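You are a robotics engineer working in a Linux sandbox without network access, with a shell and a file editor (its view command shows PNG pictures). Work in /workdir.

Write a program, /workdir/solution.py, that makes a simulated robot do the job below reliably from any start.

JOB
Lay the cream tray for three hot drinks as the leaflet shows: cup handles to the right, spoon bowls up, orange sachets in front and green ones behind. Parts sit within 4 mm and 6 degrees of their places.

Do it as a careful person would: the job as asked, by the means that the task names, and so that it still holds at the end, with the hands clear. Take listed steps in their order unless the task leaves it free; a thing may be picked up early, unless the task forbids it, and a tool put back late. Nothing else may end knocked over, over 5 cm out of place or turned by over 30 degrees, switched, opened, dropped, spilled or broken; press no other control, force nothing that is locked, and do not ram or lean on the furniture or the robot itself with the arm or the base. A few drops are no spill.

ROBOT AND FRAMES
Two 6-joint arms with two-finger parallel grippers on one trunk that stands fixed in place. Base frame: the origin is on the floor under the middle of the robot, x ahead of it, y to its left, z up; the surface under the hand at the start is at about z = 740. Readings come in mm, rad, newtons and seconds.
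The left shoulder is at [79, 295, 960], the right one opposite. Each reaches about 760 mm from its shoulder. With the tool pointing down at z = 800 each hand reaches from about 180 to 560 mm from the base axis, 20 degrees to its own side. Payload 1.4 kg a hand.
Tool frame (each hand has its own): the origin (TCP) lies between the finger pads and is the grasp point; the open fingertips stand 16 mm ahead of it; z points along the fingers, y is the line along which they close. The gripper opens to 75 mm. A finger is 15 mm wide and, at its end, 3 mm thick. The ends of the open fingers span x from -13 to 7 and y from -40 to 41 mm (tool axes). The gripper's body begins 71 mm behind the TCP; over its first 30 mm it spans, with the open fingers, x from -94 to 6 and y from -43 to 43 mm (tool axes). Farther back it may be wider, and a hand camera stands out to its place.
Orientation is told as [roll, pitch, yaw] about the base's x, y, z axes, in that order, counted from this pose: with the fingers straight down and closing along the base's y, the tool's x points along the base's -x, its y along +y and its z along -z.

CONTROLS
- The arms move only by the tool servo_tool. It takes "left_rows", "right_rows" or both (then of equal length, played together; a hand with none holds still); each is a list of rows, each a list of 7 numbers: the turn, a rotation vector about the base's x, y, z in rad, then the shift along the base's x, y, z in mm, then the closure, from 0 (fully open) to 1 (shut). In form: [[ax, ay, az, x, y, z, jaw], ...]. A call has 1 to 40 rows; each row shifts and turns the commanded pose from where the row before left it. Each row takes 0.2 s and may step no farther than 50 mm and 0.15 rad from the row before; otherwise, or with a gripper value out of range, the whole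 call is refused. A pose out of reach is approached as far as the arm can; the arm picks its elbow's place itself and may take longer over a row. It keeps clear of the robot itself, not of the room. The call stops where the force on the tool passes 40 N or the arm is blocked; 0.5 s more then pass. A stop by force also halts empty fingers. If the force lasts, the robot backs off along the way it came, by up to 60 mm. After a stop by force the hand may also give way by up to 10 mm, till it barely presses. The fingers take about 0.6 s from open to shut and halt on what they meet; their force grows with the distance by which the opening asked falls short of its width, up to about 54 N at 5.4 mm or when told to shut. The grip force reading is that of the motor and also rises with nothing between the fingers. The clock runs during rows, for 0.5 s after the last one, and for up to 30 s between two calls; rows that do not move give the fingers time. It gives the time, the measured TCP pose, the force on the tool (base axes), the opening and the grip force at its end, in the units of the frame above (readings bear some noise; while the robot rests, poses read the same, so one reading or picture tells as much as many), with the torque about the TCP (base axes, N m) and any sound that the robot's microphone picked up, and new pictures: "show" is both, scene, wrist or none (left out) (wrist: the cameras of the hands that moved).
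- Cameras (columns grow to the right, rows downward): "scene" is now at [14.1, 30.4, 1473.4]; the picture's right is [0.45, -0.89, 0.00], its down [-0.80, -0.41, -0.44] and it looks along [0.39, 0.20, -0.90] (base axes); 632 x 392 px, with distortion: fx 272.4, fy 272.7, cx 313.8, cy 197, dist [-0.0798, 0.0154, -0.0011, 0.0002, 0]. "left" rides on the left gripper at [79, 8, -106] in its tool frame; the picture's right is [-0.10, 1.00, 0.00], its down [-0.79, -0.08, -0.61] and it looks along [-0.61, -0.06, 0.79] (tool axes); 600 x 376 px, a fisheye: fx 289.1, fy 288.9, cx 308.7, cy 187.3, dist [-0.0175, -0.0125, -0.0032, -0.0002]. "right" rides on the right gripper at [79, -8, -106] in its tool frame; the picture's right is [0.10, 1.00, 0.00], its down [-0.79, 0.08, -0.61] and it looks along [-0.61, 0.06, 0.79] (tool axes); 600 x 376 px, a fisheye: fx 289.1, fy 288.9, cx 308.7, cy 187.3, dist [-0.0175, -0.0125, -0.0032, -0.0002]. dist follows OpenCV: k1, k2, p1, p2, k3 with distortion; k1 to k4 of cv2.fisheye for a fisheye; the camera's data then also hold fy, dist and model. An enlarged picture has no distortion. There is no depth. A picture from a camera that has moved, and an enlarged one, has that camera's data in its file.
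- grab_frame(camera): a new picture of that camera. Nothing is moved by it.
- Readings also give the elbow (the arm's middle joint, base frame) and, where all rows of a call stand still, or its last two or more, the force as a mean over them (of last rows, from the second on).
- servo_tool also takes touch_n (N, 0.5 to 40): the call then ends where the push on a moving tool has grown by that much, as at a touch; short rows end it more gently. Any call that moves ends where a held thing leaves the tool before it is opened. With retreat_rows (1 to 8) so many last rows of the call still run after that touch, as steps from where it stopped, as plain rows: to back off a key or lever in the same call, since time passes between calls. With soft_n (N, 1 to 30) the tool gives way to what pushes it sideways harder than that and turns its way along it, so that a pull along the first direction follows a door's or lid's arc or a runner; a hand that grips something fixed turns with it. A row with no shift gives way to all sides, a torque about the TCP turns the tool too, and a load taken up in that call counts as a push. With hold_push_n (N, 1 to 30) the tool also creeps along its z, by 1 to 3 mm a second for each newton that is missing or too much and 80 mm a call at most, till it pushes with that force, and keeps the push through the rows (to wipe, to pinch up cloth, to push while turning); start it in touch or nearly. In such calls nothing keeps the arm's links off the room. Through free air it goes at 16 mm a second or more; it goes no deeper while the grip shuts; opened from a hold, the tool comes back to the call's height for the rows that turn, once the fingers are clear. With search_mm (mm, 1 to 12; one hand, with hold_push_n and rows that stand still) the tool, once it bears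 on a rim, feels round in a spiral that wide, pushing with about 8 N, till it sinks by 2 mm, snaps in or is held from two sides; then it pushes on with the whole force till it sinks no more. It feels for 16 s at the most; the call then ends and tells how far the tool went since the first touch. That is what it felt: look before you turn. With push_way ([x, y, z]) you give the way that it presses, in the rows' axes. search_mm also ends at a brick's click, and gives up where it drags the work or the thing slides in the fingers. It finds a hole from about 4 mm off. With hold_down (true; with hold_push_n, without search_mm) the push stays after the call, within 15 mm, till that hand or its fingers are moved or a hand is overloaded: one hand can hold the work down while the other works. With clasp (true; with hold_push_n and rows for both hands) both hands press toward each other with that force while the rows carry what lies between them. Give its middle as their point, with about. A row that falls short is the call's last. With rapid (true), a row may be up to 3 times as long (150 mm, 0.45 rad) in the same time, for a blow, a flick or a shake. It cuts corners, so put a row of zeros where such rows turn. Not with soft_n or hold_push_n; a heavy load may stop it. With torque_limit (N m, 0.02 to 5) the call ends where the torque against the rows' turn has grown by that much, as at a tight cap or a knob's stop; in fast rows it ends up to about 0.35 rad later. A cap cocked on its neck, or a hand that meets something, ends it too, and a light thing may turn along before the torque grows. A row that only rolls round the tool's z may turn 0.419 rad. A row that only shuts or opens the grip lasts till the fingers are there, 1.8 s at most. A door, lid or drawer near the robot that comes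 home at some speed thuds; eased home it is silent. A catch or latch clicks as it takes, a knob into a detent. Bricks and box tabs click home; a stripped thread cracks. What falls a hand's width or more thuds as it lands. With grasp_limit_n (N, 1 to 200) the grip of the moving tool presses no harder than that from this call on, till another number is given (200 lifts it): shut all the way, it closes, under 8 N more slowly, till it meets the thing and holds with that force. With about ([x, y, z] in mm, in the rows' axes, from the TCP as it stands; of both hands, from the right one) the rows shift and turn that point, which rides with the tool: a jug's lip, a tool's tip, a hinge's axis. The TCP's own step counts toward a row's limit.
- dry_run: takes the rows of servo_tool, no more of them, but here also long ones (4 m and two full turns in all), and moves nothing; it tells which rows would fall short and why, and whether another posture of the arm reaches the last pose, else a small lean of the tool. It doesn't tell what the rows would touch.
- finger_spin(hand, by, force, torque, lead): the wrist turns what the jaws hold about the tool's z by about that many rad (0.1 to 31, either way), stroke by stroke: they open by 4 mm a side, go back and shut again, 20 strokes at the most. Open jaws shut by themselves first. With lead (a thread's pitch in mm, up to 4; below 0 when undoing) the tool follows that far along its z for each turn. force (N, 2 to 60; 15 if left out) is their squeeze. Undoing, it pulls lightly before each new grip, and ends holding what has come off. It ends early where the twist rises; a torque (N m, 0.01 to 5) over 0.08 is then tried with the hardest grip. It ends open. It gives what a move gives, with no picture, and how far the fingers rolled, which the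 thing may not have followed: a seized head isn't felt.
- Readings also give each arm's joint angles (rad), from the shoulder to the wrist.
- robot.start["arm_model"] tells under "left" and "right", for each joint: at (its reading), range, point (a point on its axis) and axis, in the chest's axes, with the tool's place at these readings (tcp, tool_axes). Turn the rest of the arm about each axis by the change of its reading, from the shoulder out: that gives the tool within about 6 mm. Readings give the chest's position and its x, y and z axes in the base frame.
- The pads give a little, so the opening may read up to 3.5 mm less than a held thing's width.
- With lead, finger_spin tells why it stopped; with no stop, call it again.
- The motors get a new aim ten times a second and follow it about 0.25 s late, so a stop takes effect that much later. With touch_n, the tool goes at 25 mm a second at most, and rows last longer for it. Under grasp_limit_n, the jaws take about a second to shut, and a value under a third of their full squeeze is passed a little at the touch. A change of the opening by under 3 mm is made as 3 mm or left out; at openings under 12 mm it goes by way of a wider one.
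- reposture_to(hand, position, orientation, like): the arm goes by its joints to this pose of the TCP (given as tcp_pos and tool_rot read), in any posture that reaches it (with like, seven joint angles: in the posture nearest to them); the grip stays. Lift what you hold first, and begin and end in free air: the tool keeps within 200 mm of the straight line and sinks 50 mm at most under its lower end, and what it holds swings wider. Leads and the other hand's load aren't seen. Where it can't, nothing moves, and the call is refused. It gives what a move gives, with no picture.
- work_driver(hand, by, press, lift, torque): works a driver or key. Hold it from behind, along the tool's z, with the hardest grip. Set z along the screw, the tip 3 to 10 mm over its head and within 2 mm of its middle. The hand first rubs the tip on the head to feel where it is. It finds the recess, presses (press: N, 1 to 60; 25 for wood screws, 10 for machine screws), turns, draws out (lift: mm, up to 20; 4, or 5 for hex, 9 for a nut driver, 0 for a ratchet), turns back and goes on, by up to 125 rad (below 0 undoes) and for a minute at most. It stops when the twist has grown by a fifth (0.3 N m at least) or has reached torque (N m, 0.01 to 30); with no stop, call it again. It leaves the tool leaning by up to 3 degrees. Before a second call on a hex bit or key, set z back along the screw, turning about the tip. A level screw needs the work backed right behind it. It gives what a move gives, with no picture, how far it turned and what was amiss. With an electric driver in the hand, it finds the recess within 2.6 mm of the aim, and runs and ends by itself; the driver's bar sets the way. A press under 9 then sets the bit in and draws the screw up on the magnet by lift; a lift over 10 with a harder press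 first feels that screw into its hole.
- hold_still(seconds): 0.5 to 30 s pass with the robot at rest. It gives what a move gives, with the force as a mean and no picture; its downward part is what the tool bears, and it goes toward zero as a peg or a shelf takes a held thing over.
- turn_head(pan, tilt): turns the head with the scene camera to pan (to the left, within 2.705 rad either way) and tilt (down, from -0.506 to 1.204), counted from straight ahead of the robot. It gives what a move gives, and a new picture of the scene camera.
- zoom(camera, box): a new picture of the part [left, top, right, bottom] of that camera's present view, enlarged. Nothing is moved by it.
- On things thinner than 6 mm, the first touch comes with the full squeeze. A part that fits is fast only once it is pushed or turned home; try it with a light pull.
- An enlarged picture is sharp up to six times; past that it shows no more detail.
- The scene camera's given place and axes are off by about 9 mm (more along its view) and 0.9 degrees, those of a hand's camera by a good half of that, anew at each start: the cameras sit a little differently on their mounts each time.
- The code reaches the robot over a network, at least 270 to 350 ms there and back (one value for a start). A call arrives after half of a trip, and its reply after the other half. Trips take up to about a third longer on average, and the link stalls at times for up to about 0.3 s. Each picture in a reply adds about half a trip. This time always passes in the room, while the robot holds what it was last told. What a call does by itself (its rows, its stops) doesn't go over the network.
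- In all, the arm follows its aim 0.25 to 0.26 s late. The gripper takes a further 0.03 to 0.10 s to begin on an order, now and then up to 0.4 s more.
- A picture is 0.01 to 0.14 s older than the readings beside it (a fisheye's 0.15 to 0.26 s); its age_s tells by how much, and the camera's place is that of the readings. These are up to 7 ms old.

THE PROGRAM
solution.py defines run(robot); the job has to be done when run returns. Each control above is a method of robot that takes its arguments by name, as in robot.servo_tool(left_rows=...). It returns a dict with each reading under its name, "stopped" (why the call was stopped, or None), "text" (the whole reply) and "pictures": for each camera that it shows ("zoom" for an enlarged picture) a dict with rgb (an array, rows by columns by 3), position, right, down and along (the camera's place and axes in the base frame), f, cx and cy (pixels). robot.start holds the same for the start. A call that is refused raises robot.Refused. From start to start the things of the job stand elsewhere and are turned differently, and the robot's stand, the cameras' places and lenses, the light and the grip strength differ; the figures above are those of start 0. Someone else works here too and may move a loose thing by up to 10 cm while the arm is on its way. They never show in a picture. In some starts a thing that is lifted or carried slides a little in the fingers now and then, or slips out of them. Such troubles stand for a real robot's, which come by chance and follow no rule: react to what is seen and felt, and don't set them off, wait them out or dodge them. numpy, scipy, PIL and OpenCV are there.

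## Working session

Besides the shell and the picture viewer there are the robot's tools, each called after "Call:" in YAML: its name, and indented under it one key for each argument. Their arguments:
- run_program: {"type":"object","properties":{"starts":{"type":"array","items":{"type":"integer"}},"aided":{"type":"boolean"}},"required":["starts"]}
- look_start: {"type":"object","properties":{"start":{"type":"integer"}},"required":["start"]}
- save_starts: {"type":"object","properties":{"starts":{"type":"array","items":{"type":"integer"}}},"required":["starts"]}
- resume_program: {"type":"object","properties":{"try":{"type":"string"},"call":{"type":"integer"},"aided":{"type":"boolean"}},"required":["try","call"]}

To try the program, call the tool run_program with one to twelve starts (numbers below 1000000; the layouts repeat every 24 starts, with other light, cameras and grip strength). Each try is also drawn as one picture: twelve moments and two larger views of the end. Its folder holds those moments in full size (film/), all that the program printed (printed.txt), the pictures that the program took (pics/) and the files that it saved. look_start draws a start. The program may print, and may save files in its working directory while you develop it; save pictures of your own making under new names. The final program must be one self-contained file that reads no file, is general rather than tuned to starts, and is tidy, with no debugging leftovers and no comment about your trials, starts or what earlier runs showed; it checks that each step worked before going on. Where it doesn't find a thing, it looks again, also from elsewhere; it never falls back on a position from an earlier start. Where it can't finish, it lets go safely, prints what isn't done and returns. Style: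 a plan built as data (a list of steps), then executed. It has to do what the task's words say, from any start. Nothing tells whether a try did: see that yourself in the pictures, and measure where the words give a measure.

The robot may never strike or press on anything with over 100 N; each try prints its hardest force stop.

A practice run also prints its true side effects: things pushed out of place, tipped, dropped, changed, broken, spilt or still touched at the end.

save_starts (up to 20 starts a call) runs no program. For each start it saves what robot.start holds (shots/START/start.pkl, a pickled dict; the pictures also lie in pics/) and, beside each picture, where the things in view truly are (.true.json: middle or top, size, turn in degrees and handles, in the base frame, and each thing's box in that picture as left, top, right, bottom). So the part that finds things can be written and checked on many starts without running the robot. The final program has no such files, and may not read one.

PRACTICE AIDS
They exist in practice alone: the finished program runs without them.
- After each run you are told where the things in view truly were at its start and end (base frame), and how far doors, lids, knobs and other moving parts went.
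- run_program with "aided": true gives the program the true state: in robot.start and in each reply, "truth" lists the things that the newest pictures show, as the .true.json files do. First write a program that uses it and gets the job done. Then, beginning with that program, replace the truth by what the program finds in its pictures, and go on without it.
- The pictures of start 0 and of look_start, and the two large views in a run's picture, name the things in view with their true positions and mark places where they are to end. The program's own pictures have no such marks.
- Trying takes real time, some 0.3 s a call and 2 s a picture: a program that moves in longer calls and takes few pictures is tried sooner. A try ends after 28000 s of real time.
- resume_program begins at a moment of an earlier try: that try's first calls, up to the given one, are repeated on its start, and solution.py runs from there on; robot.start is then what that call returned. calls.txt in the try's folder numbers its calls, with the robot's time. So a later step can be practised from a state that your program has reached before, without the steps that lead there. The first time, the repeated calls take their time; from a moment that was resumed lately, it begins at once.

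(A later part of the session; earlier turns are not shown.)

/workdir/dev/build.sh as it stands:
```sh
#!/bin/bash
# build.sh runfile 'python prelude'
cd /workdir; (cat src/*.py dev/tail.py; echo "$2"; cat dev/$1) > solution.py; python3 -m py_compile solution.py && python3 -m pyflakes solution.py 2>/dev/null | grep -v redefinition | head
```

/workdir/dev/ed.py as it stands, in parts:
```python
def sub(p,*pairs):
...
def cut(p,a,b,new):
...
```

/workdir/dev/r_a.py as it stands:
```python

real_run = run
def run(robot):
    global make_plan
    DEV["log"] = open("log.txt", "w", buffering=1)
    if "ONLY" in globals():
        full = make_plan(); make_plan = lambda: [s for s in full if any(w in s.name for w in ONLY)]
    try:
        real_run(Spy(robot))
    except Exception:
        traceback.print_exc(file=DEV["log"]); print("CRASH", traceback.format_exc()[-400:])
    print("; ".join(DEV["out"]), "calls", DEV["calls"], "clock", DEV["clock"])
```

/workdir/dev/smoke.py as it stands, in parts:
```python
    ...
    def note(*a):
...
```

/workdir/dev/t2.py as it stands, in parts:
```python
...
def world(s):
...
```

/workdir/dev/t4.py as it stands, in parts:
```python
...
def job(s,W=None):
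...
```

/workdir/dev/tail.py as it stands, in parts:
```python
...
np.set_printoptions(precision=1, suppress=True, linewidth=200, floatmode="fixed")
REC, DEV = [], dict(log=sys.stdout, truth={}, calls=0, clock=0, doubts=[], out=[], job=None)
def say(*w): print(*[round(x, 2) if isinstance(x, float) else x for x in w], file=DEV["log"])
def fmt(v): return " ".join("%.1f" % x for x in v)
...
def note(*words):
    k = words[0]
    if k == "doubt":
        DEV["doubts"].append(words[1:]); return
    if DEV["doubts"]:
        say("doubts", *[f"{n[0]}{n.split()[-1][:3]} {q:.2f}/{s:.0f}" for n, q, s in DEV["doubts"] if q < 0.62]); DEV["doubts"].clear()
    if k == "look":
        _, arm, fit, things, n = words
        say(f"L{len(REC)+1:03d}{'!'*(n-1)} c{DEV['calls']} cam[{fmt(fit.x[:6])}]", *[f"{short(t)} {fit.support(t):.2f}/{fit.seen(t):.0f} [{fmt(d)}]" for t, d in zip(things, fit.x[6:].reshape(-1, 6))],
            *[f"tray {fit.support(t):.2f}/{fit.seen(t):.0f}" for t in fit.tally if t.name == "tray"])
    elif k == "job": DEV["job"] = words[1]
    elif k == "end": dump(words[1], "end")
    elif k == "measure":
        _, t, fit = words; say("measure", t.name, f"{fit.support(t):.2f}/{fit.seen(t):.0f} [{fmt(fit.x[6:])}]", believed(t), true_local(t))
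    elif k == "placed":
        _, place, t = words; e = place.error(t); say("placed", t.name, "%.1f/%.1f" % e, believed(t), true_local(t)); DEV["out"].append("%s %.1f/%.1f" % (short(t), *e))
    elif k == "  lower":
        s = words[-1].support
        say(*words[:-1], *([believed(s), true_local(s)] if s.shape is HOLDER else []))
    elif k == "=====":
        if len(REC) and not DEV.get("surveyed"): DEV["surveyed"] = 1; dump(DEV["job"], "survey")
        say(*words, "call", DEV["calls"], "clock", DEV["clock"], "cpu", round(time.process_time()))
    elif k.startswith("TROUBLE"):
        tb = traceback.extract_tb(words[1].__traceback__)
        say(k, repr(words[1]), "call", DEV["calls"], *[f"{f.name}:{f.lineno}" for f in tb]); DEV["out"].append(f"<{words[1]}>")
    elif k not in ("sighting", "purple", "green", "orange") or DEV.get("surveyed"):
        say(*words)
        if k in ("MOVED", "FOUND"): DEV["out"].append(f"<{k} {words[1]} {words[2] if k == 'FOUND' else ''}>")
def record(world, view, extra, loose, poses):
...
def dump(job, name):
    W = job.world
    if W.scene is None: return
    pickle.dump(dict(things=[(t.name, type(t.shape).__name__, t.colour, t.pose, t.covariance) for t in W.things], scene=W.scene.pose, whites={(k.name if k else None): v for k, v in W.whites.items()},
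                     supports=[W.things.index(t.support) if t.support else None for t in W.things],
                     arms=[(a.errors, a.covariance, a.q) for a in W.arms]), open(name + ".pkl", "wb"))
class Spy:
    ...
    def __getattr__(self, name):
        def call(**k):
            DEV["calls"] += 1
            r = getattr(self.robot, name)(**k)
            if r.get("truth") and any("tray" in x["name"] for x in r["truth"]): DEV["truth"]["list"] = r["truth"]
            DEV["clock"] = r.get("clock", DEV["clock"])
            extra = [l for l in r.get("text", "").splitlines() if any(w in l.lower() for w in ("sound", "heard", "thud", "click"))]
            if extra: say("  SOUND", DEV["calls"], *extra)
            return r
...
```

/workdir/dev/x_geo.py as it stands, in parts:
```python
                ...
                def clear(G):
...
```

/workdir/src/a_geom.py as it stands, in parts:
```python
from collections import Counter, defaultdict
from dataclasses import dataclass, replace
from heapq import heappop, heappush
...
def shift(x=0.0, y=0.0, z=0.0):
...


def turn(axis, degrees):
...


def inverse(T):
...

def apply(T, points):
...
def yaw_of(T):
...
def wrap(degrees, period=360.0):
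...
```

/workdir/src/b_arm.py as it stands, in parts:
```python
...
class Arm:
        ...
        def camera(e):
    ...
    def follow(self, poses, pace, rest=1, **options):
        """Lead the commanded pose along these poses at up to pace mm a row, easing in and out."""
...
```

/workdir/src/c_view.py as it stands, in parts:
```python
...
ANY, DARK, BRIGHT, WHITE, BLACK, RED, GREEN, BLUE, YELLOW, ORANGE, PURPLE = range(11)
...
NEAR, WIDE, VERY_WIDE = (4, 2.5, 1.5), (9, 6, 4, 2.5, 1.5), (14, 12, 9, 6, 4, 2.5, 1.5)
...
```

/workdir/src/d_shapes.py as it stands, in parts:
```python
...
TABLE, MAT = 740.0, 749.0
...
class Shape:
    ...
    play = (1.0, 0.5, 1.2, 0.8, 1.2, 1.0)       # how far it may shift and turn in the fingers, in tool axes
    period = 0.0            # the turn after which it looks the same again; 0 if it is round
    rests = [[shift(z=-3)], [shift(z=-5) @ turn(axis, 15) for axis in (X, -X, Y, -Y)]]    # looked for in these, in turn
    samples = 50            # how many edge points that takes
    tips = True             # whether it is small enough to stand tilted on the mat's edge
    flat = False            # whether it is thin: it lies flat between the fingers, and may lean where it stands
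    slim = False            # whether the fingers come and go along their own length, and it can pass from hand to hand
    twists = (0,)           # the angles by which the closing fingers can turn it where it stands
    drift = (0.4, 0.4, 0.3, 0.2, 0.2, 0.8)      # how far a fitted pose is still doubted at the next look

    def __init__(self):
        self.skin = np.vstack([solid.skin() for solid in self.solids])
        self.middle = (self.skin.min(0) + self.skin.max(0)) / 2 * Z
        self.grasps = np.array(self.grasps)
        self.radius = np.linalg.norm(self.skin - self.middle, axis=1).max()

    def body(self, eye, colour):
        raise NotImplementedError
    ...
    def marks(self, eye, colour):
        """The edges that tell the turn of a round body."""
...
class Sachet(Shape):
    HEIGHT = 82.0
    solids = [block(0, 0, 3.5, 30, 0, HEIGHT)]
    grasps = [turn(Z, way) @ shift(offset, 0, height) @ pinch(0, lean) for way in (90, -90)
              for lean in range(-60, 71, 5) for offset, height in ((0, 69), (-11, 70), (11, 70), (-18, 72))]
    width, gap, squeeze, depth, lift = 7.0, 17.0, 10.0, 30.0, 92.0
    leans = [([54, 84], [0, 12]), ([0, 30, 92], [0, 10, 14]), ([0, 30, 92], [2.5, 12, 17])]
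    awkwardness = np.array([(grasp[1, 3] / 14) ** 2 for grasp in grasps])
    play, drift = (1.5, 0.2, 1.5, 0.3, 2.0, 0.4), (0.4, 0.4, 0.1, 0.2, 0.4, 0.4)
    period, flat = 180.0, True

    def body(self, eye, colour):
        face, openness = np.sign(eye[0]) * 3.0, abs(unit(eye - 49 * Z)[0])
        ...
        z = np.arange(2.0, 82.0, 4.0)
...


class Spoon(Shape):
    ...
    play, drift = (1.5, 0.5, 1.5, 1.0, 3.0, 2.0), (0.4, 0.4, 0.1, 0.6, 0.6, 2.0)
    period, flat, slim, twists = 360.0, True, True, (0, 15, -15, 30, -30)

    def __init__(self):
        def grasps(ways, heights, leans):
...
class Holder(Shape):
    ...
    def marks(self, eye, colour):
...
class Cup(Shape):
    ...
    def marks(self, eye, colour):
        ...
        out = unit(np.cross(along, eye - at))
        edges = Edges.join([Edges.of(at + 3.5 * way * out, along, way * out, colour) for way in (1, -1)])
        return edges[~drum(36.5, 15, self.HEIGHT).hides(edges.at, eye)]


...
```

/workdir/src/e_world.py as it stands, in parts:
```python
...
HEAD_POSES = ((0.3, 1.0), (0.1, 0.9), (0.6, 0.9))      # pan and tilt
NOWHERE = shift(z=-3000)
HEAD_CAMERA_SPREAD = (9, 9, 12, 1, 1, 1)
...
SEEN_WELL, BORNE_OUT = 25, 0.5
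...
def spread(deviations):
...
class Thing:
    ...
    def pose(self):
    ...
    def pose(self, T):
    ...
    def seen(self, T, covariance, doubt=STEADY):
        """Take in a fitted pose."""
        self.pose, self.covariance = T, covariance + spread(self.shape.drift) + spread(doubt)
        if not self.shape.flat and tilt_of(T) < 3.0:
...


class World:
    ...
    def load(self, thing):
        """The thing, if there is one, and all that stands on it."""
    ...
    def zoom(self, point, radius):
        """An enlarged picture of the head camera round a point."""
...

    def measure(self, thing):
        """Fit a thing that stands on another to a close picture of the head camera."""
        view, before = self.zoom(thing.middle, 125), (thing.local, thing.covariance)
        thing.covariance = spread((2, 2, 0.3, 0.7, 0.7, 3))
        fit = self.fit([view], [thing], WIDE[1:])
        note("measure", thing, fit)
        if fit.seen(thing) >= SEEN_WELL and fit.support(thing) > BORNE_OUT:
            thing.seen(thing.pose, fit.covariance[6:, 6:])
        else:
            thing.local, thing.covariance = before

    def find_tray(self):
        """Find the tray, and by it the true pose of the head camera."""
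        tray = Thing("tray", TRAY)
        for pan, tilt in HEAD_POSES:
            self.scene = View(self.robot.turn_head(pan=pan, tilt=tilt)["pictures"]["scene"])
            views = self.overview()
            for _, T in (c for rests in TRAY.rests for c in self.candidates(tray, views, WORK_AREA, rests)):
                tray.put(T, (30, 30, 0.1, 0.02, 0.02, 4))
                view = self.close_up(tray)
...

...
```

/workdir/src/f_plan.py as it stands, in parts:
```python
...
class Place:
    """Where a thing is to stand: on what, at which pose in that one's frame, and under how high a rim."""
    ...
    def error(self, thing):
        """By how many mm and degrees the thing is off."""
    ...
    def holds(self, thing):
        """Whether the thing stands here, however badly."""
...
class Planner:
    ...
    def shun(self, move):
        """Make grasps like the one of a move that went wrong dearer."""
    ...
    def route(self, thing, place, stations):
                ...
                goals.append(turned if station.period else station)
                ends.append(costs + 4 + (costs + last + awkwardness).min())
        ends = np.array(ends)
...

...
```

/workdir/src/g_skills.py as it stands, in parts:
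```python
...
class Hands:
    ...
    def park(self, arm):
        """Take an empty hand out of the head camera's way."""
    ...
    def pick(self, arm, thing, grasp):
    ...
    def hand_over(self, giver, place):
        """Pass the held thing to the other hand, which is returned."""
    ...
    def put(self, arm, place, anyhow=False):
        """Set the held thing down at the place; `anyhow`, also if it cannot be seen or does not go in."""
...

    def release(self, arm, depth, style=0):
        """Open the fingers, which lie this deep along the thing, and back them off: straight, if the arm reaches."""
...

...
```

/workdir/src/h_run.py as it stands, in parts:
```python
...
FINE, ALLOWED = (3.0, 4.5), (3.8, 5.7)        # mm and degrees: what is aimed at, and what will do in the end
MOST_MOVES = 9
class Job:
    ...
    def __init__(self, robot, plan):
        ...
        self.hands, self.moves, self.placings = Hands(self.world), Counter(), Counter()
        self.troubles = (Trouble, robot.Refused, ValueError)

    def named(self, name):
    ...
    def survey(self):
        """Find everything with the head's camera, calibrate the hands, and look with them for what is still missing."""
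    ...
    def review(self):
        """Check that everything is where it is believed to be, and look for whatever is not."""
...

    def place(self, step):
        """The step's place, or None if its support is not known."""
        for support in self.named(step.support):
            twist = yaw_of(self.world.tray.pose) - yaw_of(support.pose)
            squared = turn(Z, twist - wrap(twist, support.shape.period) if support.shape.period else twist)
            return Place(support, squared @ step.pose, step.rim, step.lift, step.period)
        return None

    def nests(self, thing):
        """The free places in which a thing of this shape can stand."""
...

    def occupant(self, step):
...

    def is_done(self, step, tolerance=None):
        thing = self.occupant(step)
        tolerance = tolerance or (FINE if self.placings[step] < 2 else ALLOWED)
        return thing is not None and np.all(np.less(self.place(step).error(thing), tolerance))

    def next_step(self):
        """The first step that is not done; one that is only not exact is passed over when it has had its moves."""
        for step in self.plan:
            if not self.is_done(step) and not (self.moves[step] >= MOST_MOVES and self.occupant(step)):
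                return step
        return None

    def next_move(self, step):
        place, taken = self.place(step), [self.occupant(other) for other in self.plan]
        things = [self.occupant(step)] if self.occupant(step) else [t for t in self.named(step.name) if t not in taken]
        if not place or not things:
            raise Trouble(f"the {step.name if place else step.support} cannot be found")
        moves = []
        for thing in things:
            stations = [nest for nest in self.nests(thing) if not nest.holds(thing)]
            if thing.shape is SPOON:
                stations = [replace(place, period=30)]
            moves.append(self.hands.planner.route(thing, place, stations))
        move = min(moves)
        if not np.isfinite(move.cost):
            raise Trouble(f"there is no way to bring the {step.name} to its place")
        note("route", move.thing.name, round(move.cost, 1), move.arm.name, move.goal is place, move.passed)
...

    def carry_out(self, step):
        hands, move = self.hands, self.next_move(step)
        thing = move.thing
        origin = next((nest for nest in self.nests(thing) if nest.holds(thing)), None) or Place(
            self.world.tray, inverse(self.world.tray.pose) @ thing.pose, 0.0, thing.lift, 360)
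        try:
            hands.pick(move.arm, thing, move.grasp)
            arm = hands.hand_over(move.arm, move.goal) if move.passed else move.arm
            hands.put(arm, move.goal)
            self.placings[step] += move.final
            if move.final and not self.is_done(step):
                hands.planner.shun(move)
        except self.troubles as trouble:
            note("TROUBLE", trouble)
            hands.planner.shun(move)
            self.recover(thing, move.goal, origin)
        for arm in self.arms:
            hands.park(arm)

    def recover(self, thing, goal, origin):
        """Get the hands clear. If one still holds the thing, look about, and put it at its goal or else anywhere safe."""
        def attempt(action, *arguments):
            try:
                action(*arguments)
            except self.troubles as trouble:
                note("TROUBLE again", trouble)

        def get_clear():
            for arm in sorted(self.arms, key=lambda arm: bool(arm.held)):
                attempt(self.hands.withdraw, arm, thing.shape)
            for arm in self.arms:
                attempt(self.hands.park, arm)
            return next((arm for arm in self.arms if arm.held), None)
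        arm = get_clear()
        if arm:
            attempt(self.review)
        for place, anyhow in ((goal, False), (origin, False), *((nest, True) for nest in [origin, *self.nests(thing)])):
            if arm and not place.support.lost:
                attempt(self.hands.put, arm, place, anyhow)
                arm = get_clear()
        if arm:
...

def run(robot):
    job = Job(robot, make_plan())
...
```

```bash
cd /workdir; cat src/c_view.py; cat dev/ed.py dev/mm.py dev/all.sh
```

```text
# ------------------------------------------------------------------ pictures and edge fitting

class View:
    """One picture with its lens, the pose of its camera, and the arm that carries the camera, if one does."""

    def __init__(self, picture, camera=None, arm=None):
        self.rgb = np.asarray(picture["rgb"], np.float32)
        self.height, self.width = self.rgb.shape[:2]
        axes = np.array([picture["right"], picture["down"], picture["along"]], float).T
        self.pose = pose(picture["position"], Rotation.from_matrix(axes).as_matrix()) if camera is None else camera
        self.arm, self.gradients = arm, {}
        self.focal = np.array([picture["f"], picture.get("fy", picture["f"])], float)
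        self.centre = np.array([picture["cx"], picture["cy"]], float) - 0.5
        self.fisheye = picture.get("model") == "fisheye"
        self.dist = np.asarray(picture.get("dist", np.zeros(5)), float)

    def project(self, P):
        """Camera coordinates to pixels; what lies out of the lens's field gets far-off pixels."""
        k, xy, z = self.dist, P[..., :2], P[..., 2:]
        if self.fisheye:
            r = np.maximum(np.hypot(xy[..., :1], xy[..., 1:]), 1e-9)
            t = np.minimum(np.arctan2(r, z), 1.5)
            t2 = t * t
            xy = xy / r * t * (1 + t2 * (k[0] + t2 * (k[1] + t2 * (k[2] + t2 * k[3]))))
        else:
            xy = xy / np.maximum(z, 1.0)
        if k.any() and not self.fisheye:
            r2 = np.minimum((xy * xy).sum(-1, keepdims=True), 3.0)
            x, y = xy[..., :1], xy[..., 1:]
            skew = np.concatenate([2 * k[2] * x * y + k[3] * (r2 + 2 * x * x),
                                   k[2] * (r2 + 2 * y * y) + 2 * k[3] * x * y], -1)
            xy = xy * (1 + r2 * (k[0] + r2 * k[1])) + skew
        return xy * self.focal + self.centre

    def pixels(self, points):
        return self.project(apply(inverse(self.pose), points))

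    def rays(self, pixels):
        """Pixels to unit directions in camera coordinates."""
        pixels = np.asarray(pixels, float)
        guess = (pixels - self.centre) / self.focal
        for _ in range(12):
            r = np.maximum(np.linalg.norm(guess, axis=-1, keepdims=True), 1e-9)
            d = (np.concatenate([guess / r * np.sin(r), np.cos(r)], -1) if self.fisheye
                 else np.concatenate([guess, np.ones_like(r)], -1))
            guess = guess + (pixels - self.project(100 * d)) / self.focal
        return unit(d)

    def sample(self, pixels, image=None):
        uv = np.asarray(pixels, np.float32)
        flat = uv.reshape(-1, 2)
        padded = np.pad(flat, ((0, -len(flat) % 256), (0, 0))).reshape(-1, 256, 2)
        out = cv2.remap(self.rgb if image is None else image, padded, None, cv2.INTER_LINEAR,
                        borderMode=cv2.BORDER_REPLICATE)
        return out.reshape(-1, *out.shape[2:])[:len(flat)].reshape(*uv.shape[:-1], *out.shape[2:])

    def gradient(self, kind, blur):
        """For each pixel the way in which an edge of this kind would face outward; its length tends to 1."""
        if (kind, blur) not in self.gradients:
            image = cv2.GaussianBlur(self.rgb, (0, 0), blur) + 10
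            light = image.sum(-1, keepdims=True)
            if kind in (ANY, WHITE):
                planes = np.log(image) / 2
            elif kind in (DARK, BLACK, BRIGHT):
                planes = np.log(light) / (-2 if kind == BRIGHT else 2)
            else:
                planes = -(image @ HUES[kind])[..., None] / light
            g = np.stack(np.gradient(planes, axis=(1, 0)), -1) * 3 * blur
            length = np.linalg.norm(g, axis=-1, keepdims=True)
            strongest = length.argmax(2)[:, :, None]
            self.gradients[kind, blur] = np.take_along_axis(g / (0.05 + length), strongest, 2)[:, :, 0].astype(np.float32)
        return self.gradients[kind, blur]

    def shows(self, pixels, border=3):
        u, v = pixels[..., 0], pixels[..., 1]
        inside = (u >= border) & (u < self.width - border) & (v >= border) & (v < self.height - border)
        return inside & (np.hypot(u - self.centre[0], v - self.centre[1]) < self.focal[0]) if self.fisheye else inside


# What changes across an edge, from its inner to its outer side: anything, the brightness, or the thing's colour.
ANY, DARK, BRIGHT, WHITE, BLACK, RED, GREEN, BLUE, YELLOW, ORANGE, PURPLE = range(11)
COLOURS = {"white": WHITE, "black": BLACK, "red": RED, "green": GREEN, "blue": BLUE, "yellow": YELLOW,
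           "orange": ORANGE, "purple": PURPLE}
HUES = np.array([[0, 0, 0]] * 5 + [[1, -.5, -.5], [-.35, 1, -.65], [-.9, -.1, 1], [.75, .25, -1], [1, -.15, -.85],
                                   [.15, -1, .85]], np.float32)


def colour_share(rgb, kind):
    """The share of these samples, which are scaled so that white is about 1, that show the colour."""
    light = rgb.mean(-1)
    chroma = (rgb - light[..., None]) / (3 * light[..., None] + 0.15)
    strength = np.linalg.norm(chroma, axis=-1)
    if kind == WHITE:
        return np.mean((strength < 0.06) & (light > 0.2), -1)
    if kind == BLACK:
        return np.mean((strength < 0.06) & (light < 0.33), -1)
    return np.mean((strength > 0.05) & (chroma @ unit(HUES[kind]) > 0.85 * strength), -1)


@dataclass
class Edges:
    """Points on a model's edges, with their tangents, outward directions, kinds and weights."""
    at: np.ndarray
    along: np.ndarray
    out: np.ndarray
    kind: np.ndarray
    weight: np.ndarray

    @staticmethod
    def of(at, along, out, kind, weight=1.0):
        n = len(at)
        return Edges(at, np.broadcast_to(along, (n, 3)), np.broadcast_to(out, (n, 3)),
                     np.broadcast_to(kind, n), np.broadcast_to(weight, n).astype(float))

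    @staticmethod
    def join(parts):
        return Edges(*(np.concatenate([getattr(p, name) for p in parts]) for name in Edges.__annotations__))

    def __len__(self):
        return len(self.at)

    def __getitem__(self, chosen):
        return Edges(*(getattr(self, name)[chosen] for name in Edges.__annotations__))

    def thinned(self, count):
        return self[np.linspace(0, len(self) - 1, min(count, len(self))).astype(int)]

    def moved(self, T):
        R = T[:3, :3].T
        return Edges(apply(T, self.at), self.along @ R, self.out @ R, self.kind, self.weight)


def edge_pixels(view, edges):
    """Pixels and outward unit normals of edges given in the base frame."""
    uv = view.pixels(edges.at)
    tangent = unit(view.pixels(edges.at + 0.3 * edges.along) - uv)
    normal = tangent[:, ::-1] * [1, -1]
    side = ((view.pixels(edges.at + 0.3 * edges.out) - uv) * normal).sum(1)
    return uv, normal * np.where(side < 0, -1, 1)[:, None]


def edge_strength(inner, outer, kind):
    """How well the colours (edges, samples, 3) on the two sides suit each kind of edge; 0.1 is a plain one."""
    light_in, light_out = inner.sum(-1) + 30, outer.sum(-1) + 30
    hue, kind = HUES[kind][:, None], kind[:, None]
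    tint = (inner * hue).sum(-1) / light_in - (outer * hue).sum(-1) / light_out
    rise = (light_out - light_in) / (light_in + light_out)
    change = np.abs(outer - inner).sum(-1) / (light_in + light_out)
    return np.select([(kind == ANY) | (kind == WHITE), (kind == DARK) | (kind == BLACK), kind == BRIGHT],
                     [change, rise, -rise], tint + 0.2 * change)


def find_edges(view, uv, normal, kind, reach):
    """Offset along each normal of the likeliest edge within reach (pixels), and its strength."""
    step = 0.5
    count = int(np.ceil(reach / step)) + 3
    offsets = np.arange(-count, count + 1) * step
    line = uv[:, None] + offsets[:, None] * normal[:, None]
    across = normal[:, None, ::-1] * [1, -1]
    profile = sum(view.sample(line + s * across) for s in (-1.5, -.5, .5, 1.5)) / 4
    strength = edge_strength(profile[:, :-4], profile[:, 4:], kind)
    slope = np.linalg.norm(profile[:, 4:] - profile[:, :-4], axis=-1)
    offsets = offsets[2:-2]
    peak = (slope[:, 1:-1] >= slope[:, :-2]) & (slope[:, 1:-1] > slope[:, 2:])
    merit = np.sqrt(np.maximum(strength[:, 1:-1], 0)) * peak * np.exp(-0.5 * (offsets[1:-1] / reach) ** 2)
    best = merit.argmax(1) + 1
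    rows = np.arange(len(uv))
    a, b, c = slope[rows, best - 1], slope[rows, best], slope[rows, best + 1]
    fine = np.clip(0.5 * (a - c) / np.minimum(a - 2 * b + c, -1e-6), -.5, .5)
    return offsets[best] + fine * step, np.where(merit.max(1) > 0, strength[rows, best], 0)


def edge_merit(view, uv, normal, kind, blur):
    """How well edges would suit the picture at the pixels (edges, trials, 2): a change across and none along."""
    merit = np.zeros(uv.shape[:2])
    for k in np.unique(kind):
        g, n = view.sample(uv[kind == k], view.gradient(k, blur)), normal[kind == k, None]
        across = g[..., 0] * n[..., 0] + g[..., 1] * n[..., 1]
        along = g[..., 0] * n[..., 1] - g[..., 1] * n[..., 0]
        merit[kind == k] = (np.abs(across) if k in (ANY, WHITE) else across) - 0.8 * np.abs(along)
    return merit


def best_shift(view, edges, reach):
    """The shift in the picture, within reach (pixels), that brings the edges best onto the picture's."""
    if len(edges) < 8:
        return np.zeros(2)
    edges = edges.thinned(200)
    uv, normal = edge_pixels(view, edges)
    axis = np.arange(-reach, reach + 0.1, 1.5)
    shifts = np.stack(np.meshgrid(axis, axis), -1).reshape(-1, 2)
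    at = uv[:, None] + shifts
    merit = edges.weight @ (edge_merit(view, at, normal, edges.kind, 1.2) * view.shows(at, 0))
    return shifts[(merit * (1 - 0.15 * (shifts ** 2).sum(1) / reach ** 2)).argmax()]


@dataclass
class Fit:
    x: np.ndarray
    covariance: np.ndarray
    tally: dict

    def seen(self, thing):
        """How many edge points of the thing should be in view."""
        return self.tally[thing][1]

    def support(self, thing):
        """The share of them that the pictures bear out."""
        return self.tally[thing][0] / max(self.seen(thing), 10)


NEAR, WIDE, VERY_WIDE = (4, 2.5, 1.5), (9, 6, 4, 2.5, 1.5), (14, 12, 9, 6, 4, 2.5, 1.5)


def fit_edges(pairs, outline, assume, prior, reaches, start=None):
    """Find the parameters for which the things' outlines lie on the edges in the views.

    `pairs` are (view, thing); `outline(view, thing)` gives the visible edges in the thing's frame; `assume(x)` sets
    the poses of views and things for parameters x, whose prior has zero mean and this covariance.
    """
    stiffness = np.linalg.inv(prior)
    x = np.zeros(len(prior)) if start is None else np.array(start, float)
    for reach in reaches:
        probes = []
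        for step in 0.01 * np.eye(len(x)):
            assume(x + step)
            probes.append([inverse(view.pose) @ thing.pose for view, thing in pairs])
        assume(x)
        rows, gaps, weights, owners = [np.zeros((0, len(x)))], [[]], [[]], [[]]
        for i, (view, thing) in enumerate(pairs):
            edges = outline(view, thing)
            if len(edges):
                uv, normal = edge_pixels(view, edges.moved(thing.pose))
                gap, strength = find_edges(view, uv, normal, edges.kind, reach)
                moved = view.project(apply(np.array([probe[i] for probe in probes]), edges.at))
                rows.append(((moved - uv) * normal).sum(-1).T / 0.01)
                gaps.append(gap)
                weights.append(edges.weight * np.clip((strength - 0.012) / 0.05, 0, 1))
                owners.append(np.full(len(edges), i))
        J, gap, weight, owner = np.vstack(rows), *map(np.concatenate, (gaps, weights, owners))
        dx = np.zeros(len(x))
        for scale in reach * np.array([1, .7, .5, .35, .35]):
            w = weight / (1 + ((gap - J @ dx) / scale) ** 2) ** 2 / (1.0 + 0.25 * reach) ** 2
            information = J.T @ (J * w[:, None]) + stiffness
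            dx = np.linalg.solve(information, J.T @ (w * gap) - stiffness @ x)
        x = x + dx
    assume(x)
    good = (np.abs(gap - J @ dx) < 1.2) & (weight > 0.12)
    tally = {thing: np.zeros(2) for _, thing in pairs}
    for i, (_, thing) in enumerate(pairs):
        tally[thing] += good[owner == i].sum(), (owner == i).sum()
    return Fit(x, np.linalg.inv(information), tally)

def sub(p,*pairs):
    p='/workdir/'+p;s=open(p).read()
    for a,b in pairs:
        assert s.count(a)==1,(p,a,s.count(a));s=s.replace(a,b)
    open(p,'w').write(s)
def cut(p,a,b,new):
    p='/workdir/'+p;s=open(p).read();i=s.index(a);j=s.index(b,i) if b else len(s);open(p,'w').write(s[:i]+new+s[j:])
import sys,cv2,glob,numpy as np
# mm.py cols  run:name[:x0,y0,x1,y1[:scale]] ...
cols=int(sys.argv[1]);ims=[];run=box=None;s=1
for a in sys.argv[2:]:
    p=a.split(':')
    if p[0]: run=glob.glob(f'/workdir/runs/{p[0]}')[0]
    if len(p)>2: box=list(map(int,p[2].split(','))) if p[2] else None
    if len(p)>3: s=float(p[3])
    n=p[1];f=f'{run}/pics/{n}.png' if '_' in n else f'{run}/{n}' if '.' in n else f'{run}/look{n if n[-1] in "abcd" else n+"a"}.jpg'
    im=cv2.imread(f)
    if '_' in n: im=(255*(im/255.)**.75).astype(np.uint8)
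    if box: im=im[box[1]:box[3],box[0]:box[2]]
    im=cv2.resize(im,None,fx=s,fy=s,interpolation=cv2.INTER_AREA if s<1 else cv2.INTER_CUBIC);cv2.putText(im,n,(4,16),0,.55,(0,255,0),1);ims.append(im)
H=max(i.shape[0] for i in ims);W=max(i.shape[1] for i in ims)
M=np.zeros((H*((len(ims)+cols-1)//cols),W*cols,3),np.uint8)
for k,i in enumerate(ims): M[k//cols*H:k//cols*H+i.shape[0],k%cols*W:k%cols*W+i.shape[1]]=i
cv2.imwrite('/workdir/m.png',M)
#!/bin/bash
# all.sh script first
cd /workdir; f=${2:-0}; (TRUE=1 python3 dev/$1 $(seq $f $((f+11))) > /tmp/a.txt 2>&1 &  TRUE=1 python3 dev/$1 $(seq $((f+12)) $((f+23))) > /tmp/b.txt 2>&1; wait); cat /tmp/a.txt /tmp/b.txt | cut -c1-260
```

```bash
cd /workdir/dev; cat > e.py <<'EOF'
from ed import *
sub('src/f_plan.py', ("ends.append(costs + 4 + (costs + last + awkwardness).min())", "ends.append(costs + (10 if thing.shape.slim else 4) + (costs + last + awkwardness).min())"))
sub('src/d_shapes.py', ("along, way * out, colour) for way in (1, -1)])", "along, way * out, ANY) for way in (1, -1)])"))
sub('src/e_world.py',
 ('''        """Take in a fitted pose."""
''', '''        """Take in a fitted pose; a round thing keeps its turn."""
        if not self.shape.period:
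            T = T @ turn(Z, yaw_of(self.pose) - yaw_of(T))
'''))
cut('src/e_world.py', "    def measure(self, thing):", "    def find_tray", '''    def measure(self, thing):
        """Fit a thing that stands on another, and what stands on it, to a close picture of the head camera."""
        things, view, attempts = self.load(thing), self.zoom(thing.middle, 125), []
        before = [(each.local, each.covariance) for each in things]
        for twist in (0, 8, -8) if thing.shape.marks(ABOVE, ANY) is not None else (0,):
            for each in things:
                each.covariance = spread(each.shape.settling)
            fit = self.fit([view], things, NEAR if twist else WIDE[1:], start=np.r_[np.zeros(11), twist])
            attempts.append((sum(fit.tally[each][0] for each in things) - abs(twist) / 2, fit, [each.pose for each in things]))
            for each, state in zip(things, before):
                each.local, each.covariance = state
        _, fit, poses = max(attempts, key=lambda attempt: attempt[0])
        for i, (each, T) in enumerate(zip(things, poses), 1):
            if fit.seen(each) >= SEEN_WELL and fit.support(each) > BORNE_OUT:
                each.seen(T, fit.covariance[6 * i:6 * i + 6, 6 * i:6 * i + 6])
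            note("measure", each, fit, i)
        record(self, view, [], things, poses)

''')
sub('src/e_world.py', ("NOWHERE = shift(z=-3000)", "NOWHERE, ABOVE = shift(z=-3000), np.array([-300.0, 0, 600])"))
sub('src/d_shapes.py',
 ("    drift = (0.4, 0.4, 0.3, 0.2, 0.2, 0.8)      # how far a fitted pose is still doubted at the next look\n",
  "    drift = (0.4, 0.4, 0.3, 0.2, 0.2, 0.8)      # how far a fitted pose is still doubted at the next look\n"
  "    settling = (2, 2, 0.3, 0.7, 0.7, 8)         # how far it may have moved in its place\n"),
 ("    period, flat = 180.0, True\n", "    period, flat, settling = 180.0, True, (2, 2, 0.3, 0.7, 2, 3)\n"),
 ("    period, flat, slim, twists = 360.0, True, True, (0, 15, -15, 30, -30)\n",
  "    period, flat, slim, twists = 360.0, True, True, (0, 15, -15, 30, -30)\n    settling = (0.7, 0.7, 0.3, 1.5, 1.5, 3)\n"))
cut('src/h_run.py', "    def place(self, step):", "    def nests", '''    def place(self, step):
        """The step's place, turned as the tray is; None if its support is not known."""
        for support in self.named(step.support):
            twist, period = yaw_of(self.world.tray.pose) - yaw_of(support.pose), support.shape.period
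            rest = wrap(twist, period) if period else 0.0
            return Place(support, turn(Z, twist - rest) @ step.pose @ turn(Z, rest / 2), step.rim, step.lift, step.period)
        return None

''')
cut('src/h_run.py', "    def is_done(self", "    def next_move", '''    def is_done(self, step, tolerance=None):
        thing = self.occupant(step)
        if thing is None:
            return False
        worth_refining = self.placings[step] < 2 and len(self.world.load(thing)) == 1
        return np.all(np.less(self.place(step).error(thing), tolerance or (FINE if worth_refining else ALLOWED)))

    def next_step(self):
        """The first step that is not done; one that is only not exact is passed over when it has had its moves."""
        for step in self.plan:
            thing = self.occupant(step)
            if self.is_done(step) or thing and self.moves[step] >= MOST_MOVES:
                continue
            if thing and thing not in self.measured:
                self.measure(thing)
            if not self.is_done(step):
                return step
        return None

    def measure(self, thing):
        """Measure a thing that has been placed, along with a loose thing that carries it."""
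        thing = thing.support if thing.support and thing.support.shape.tips else thing
        self.world.measure(thing)
        self.measured += self.world.load(thing)

''')
cut('src/h_run.py', "    def carry_out(self", "def run(robot)", '''    def carry_out(self, step):
        hands, move = self.hands, self.next_move(step)
        thing, self.measured = move.thing, []
        origin = next((nest for nest in self.nests(thing) if nest.holds(thing)), None) or Place(
            self.world.tray, inverse(self.world.tray.pose) @ thing.pose, 0.0, thing.lift, 15)
        try:
            hands.pick(move.arm, thing, move.grasp)
            arm = hands.hand_over(move.arm, move.goal) if move.passed else move.arm
            hands.put(arm, move.goal)
            self.placings[step] += move.final
            for arm in self.arms:
                hands.park(arm)
            self.measure(thing)
            if move.final and not self.is_done(step):
                hands.planner.shun(move)
        except self.troubles as trouble:
            note("TROUBLE", trouble)
            hands.planner.shun(move)
            self.recover(thing, move.goal, origin)

    def attempt(self, action, *arguments):
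        """Whether the action runs without trouble."""
        try:
            action(*arguments)
        except self.troubles as trouble:
            note("TROUBLE again", trouble)
            return False
        return True

    def get_clear(self, shape):
        """Draw both hands back and park the empty ones. Returns the arm that still holds something, if one does."""
        for _ in range(3):
            for arm in sorted(self.arms, key=lambda arm: bool(arm.held)):
                self.attempt(self.hands.withdraw, arm, shape)
            if all([self.attempt(self.hands.park, arm) for arm in self.arms]):
                break
        return next((arm for arm in self.arms if arm.held), None)

    def recover(self, thing, goal, origin):
        """Get the hands clear. If one still holds the thing, look about, and put it at its goal or else anywhere safe."""
        arm = self.get_clear(thing.shape)
        if arm:
            self.attempt(self.review)
        for place, anyhow in ((goal, False), (origin, False), *((nest, True) for nest in [origin, *self.nests(thing)])):
            if arm and not place.support.lost:
                self.attempt(self.hands.put, arm, place, anyhow)
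                arm = self.get_clear(thing.shape)
        if arm:
            self.attempt(self.hands.let_down, arm)
            self.get_clear(thing.shape)

    def work(self):
        self.survey()
        while True:
            self.review()
            step = self.next_step()
            if step is None:
                for thing in filter(None, map(self.occupant, self.plan)):
                    if thing not in self.measured:
                        self.measure(thing)
                step = self.next_step()
            if step is None or self.moves[step] >= MOST_MOVES:
                return
            self.moves[step] += 1
            note("=====", step.name, self.moves[step])
            if not self.attempt(self.carry_out, step):
                self.moves[step] += MOST_MOVES // 3


''')
sub('src/h_run.py', ("        self.troubles = (Trouble, robot.Refused, ValueError)\n", "        self.measured = []      # the things that have been measured since the last move\n        self.troubles = (Trouble, robot.Refused, ValueError)\n"))
sub('src/g_skills.py', ("    def release(self, arm, depth, style=0):", '''    def let_down(self, arm):
        """The last resort: lower the held thing until it bears on something, and let it go."""
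        thing = arm.held
        height = apply(thing.pose, thing.shape.skin)[:, 2].min() - TABLE
        with suppress(Trouble):
            arm.follow([shift(z=-height) @ arm.command], 5, touch_n=12)
        if arm.held:
            self.release(arm, thing.shape.depth)

    def release(self, arm, depth, style=0):'''))
sub('src/a_geom.py', ("from dataclasses", "from contextlib import suppress\nfrom dataclasses"))
sub('dev/tail.py', ('''_, t, fit = words; say("measure", t.name, f"{fit.support(t):.2f}/{fit.seen(t):.0f} [{fmt(fit.x[6:])}]"''', '''_, t, fit, i = words; say(f"measure L{len(REC)+1:03d}", t.name, f"{fit.support(t):.2f}/{fit.seen(t):.0f} [{fmt(fit.x[6*i:6*i+6])}]"'''),
 ('''            extra = [l for''', '''            for h in ("left", "right"):
                if name == "servo_tool" and h + "_rows" in k:
                    q = r[h + "_joint angles"]; DEV["forces"].append((DEV["calls"], h == "left", *q, *r[h + "_wrist_force"]))
            extra = [l for'''), ("out=[], job=None)", "out=[], job=None, forces=[])"),
 ('''    W = job.world
''', '''    W = job.world; np.save("forces.npy", np.array(DEV["forces"]))
'''))
EOF
python3 e.py; cd ..; dev/build.sh r_a.py 'ONLY=("holder","spoon")'; cat dev/smoke.py | head -70
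```

```text
exec(open('/workdir/dev/t4.py').read())
import traceback
def kin(J):
    F=J.world.robot;F.cmd={a.name:a.reading.copy() for a in J.arms};F.state=dict(F.start);F.hold=5;F.calls=0;F.rows=0;F.worst=[9,0]
    def servo_tool(left_rows=None,right_rows=None,**k):
        F.calls+=1
        for a,rows in zip(J.arms,(left_rows,right_rows)):
            if not rows: continue
            assert len(rows)<=40;F.rows+=len(rows)
            for r in rows:
                assert norm(r[3:6])<=50 and norm(r[:3])<=.15 and 0<=r[6]<=1,r
                F.cmd[a.name]=nudged(F.cmd[a.name],[*r[3:6],*np.array(r[:3])/DEG])
                q=a.chain.joints(F.cmd[a.name])
                F.worst=[min(F.worst[0],q[2]),max(F.worst[1],q[3])]
                if norm(difference(a.chain.tool(q),F.cmd[a.name]))>.5 or (q<RANGES[:,0]-.01).any() or (q>RANGES[:,1]+.01).any(): print('OUT OF REACH',a.name,q)
            T=F.cmd[a.name];n=a.name;F.state[n+'_tcp_pos']=T[:3,3];F.state[n+'_tool_rot']=Rotation.from_matrix((T@DOWN)[:3,:3]).as_euler('xyz')
            F.state[n+'_joint angles']=np.insert(q,2,0);F.state[n+'_grip_width']=(F.hold if 'grasp_limit_n' in k else F.state[n+'_grip_width']) if r[6]==1 else 75*(1-r[6])
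        return dict(F.state,stopped=None)
    F.servo_tool=servo_tool;J.world.look=lambda *a,**k:[];J.world.zoom=lambda *a:None;take=J.hands.take
    def take2(arm,thing,*a): F.hold=thing.shape.width;return take(arm,thing,*a)
    J.hands.take=take2;J.review=lambda *a,**k:None;J.survey=lambda:None;J.world.measure=lambda *a:None
    for a in J.arms: a.swing([PARKED[a.name]])
if __name__=='__main__':
  for s in map(int,sys.argv[1:]):
    J=job(s%24)
    if s>=24:
        rng=np.random.default_rng(s)
        for a in J.arms:
            e=a.errors;e[OFFSET]=rng.normal(size=6)*[.4,.25,.4,2.2,1.6,1.9]
            if s//24<3: e[3]=(-4.5,4.5)[s//24-1]
            e[6:9]=(a.chain.tool(a.q)-a.chain.tool(a.q+DEG*e[OFFSET]))[:3,3]+rng.normal(size=3)*[2,2,1];e[10]=-.35;a.update()
    kin(J);t0=time.time();out=[]
    def note(*a):
        if os.environ.get('V'): print(*a)
        if a[0]=='  released' and a[1]<4: out.append('rel')
        if a[0].startswith('TROUBLE'): out.append(f'<{a[1]!r} @{[f.name for f in traceback.extract_tb(a[1].__traceback__)]}>')
        if a[0]=='route' and (a[2]>(20 if a[5] or not a[4] else 9) or not a[4] and a[1]=='spoon'): out.append(f'{a[1][0]}{a[1].split()[-1][:3]}{a[2]:.0f}{a[3][0]}{"" if a[4] else ">"}{"H"*a[5]}')
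    if os.environ.get('W'): J.plan=[st for st in J.plan if any(w in st.name for w in os.environ['W'].split(','))]
    try: J.work()
    except Trouble as e: out.append(f'STOP {e}')
    print(s,s%24,J.world.tray.pose[:2,3].round().astype(int),J.world.robot.calls,np.array(J.world.robot.worst),*out,flush=True)
```

```bash
cd /workdir/dev; cat > e.py <<'EOF'
from ed import *
sub('src/e_world.py',
 ('''            fit = self.fit([view], things, NEAR if twist else WIDE[1:], start=np.r_[np.zeros(11), twist])
''', '''            start = np.r_[attempts[0][1].x[:11], twist] if attempts else None
            fit = self.fit([view], things, WIDE[1:], start=start)
'''))
EOF
python3 e.py; cd ..; dev/build.sh r_a.py 'ONLY=("holder","spoon")'; (TRUE=1 W=holder,spoon timeout 500 python3 dev/smoke.py 24 25 26 27 28 29 > /tmp/a.txt 2>&1 & TRUE=1 W=holder,spoon timeout 500 python3 dev/smoke.py 30 31 32 33 34 35 > /tmp/b.txt 2>&1; wait); cat /tmp/a.txt /tmp/b.txt | cut -c1-220
```

```text
24 0 [420 270] 220 [0.58 1.43] hhol21l sspo17l> sspo17l>
25 1 [466 186] 222 [0.87 1.49] sspo26r>H
26 2 [420 220] 203 [0.73 1.45] sspo20l>
27 3 [420 220] 221 [0.77 1.46] sspo22r>H
28 4 [470 170] 186 [0.8  1.46] sspo20rH
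29 5 [416 235] 205 [0.72 1.45] sspo18l>
30 6 [420 170] 188 [1.02 1.45] sspo20rH
31 7 [416 301] 201 [0.83 1.44] sspo16l> sspo16l>
32 8 [412 152] 186 [1.02 1.45]
33 9 [420 220] 238 [0.84 1.41] sspo19l> sspo22r>H
34 10 [470 170] 188 [0.81 1.48] sspo26rH rel
35 11 [420 170] 187 [0.97 1.46]
```

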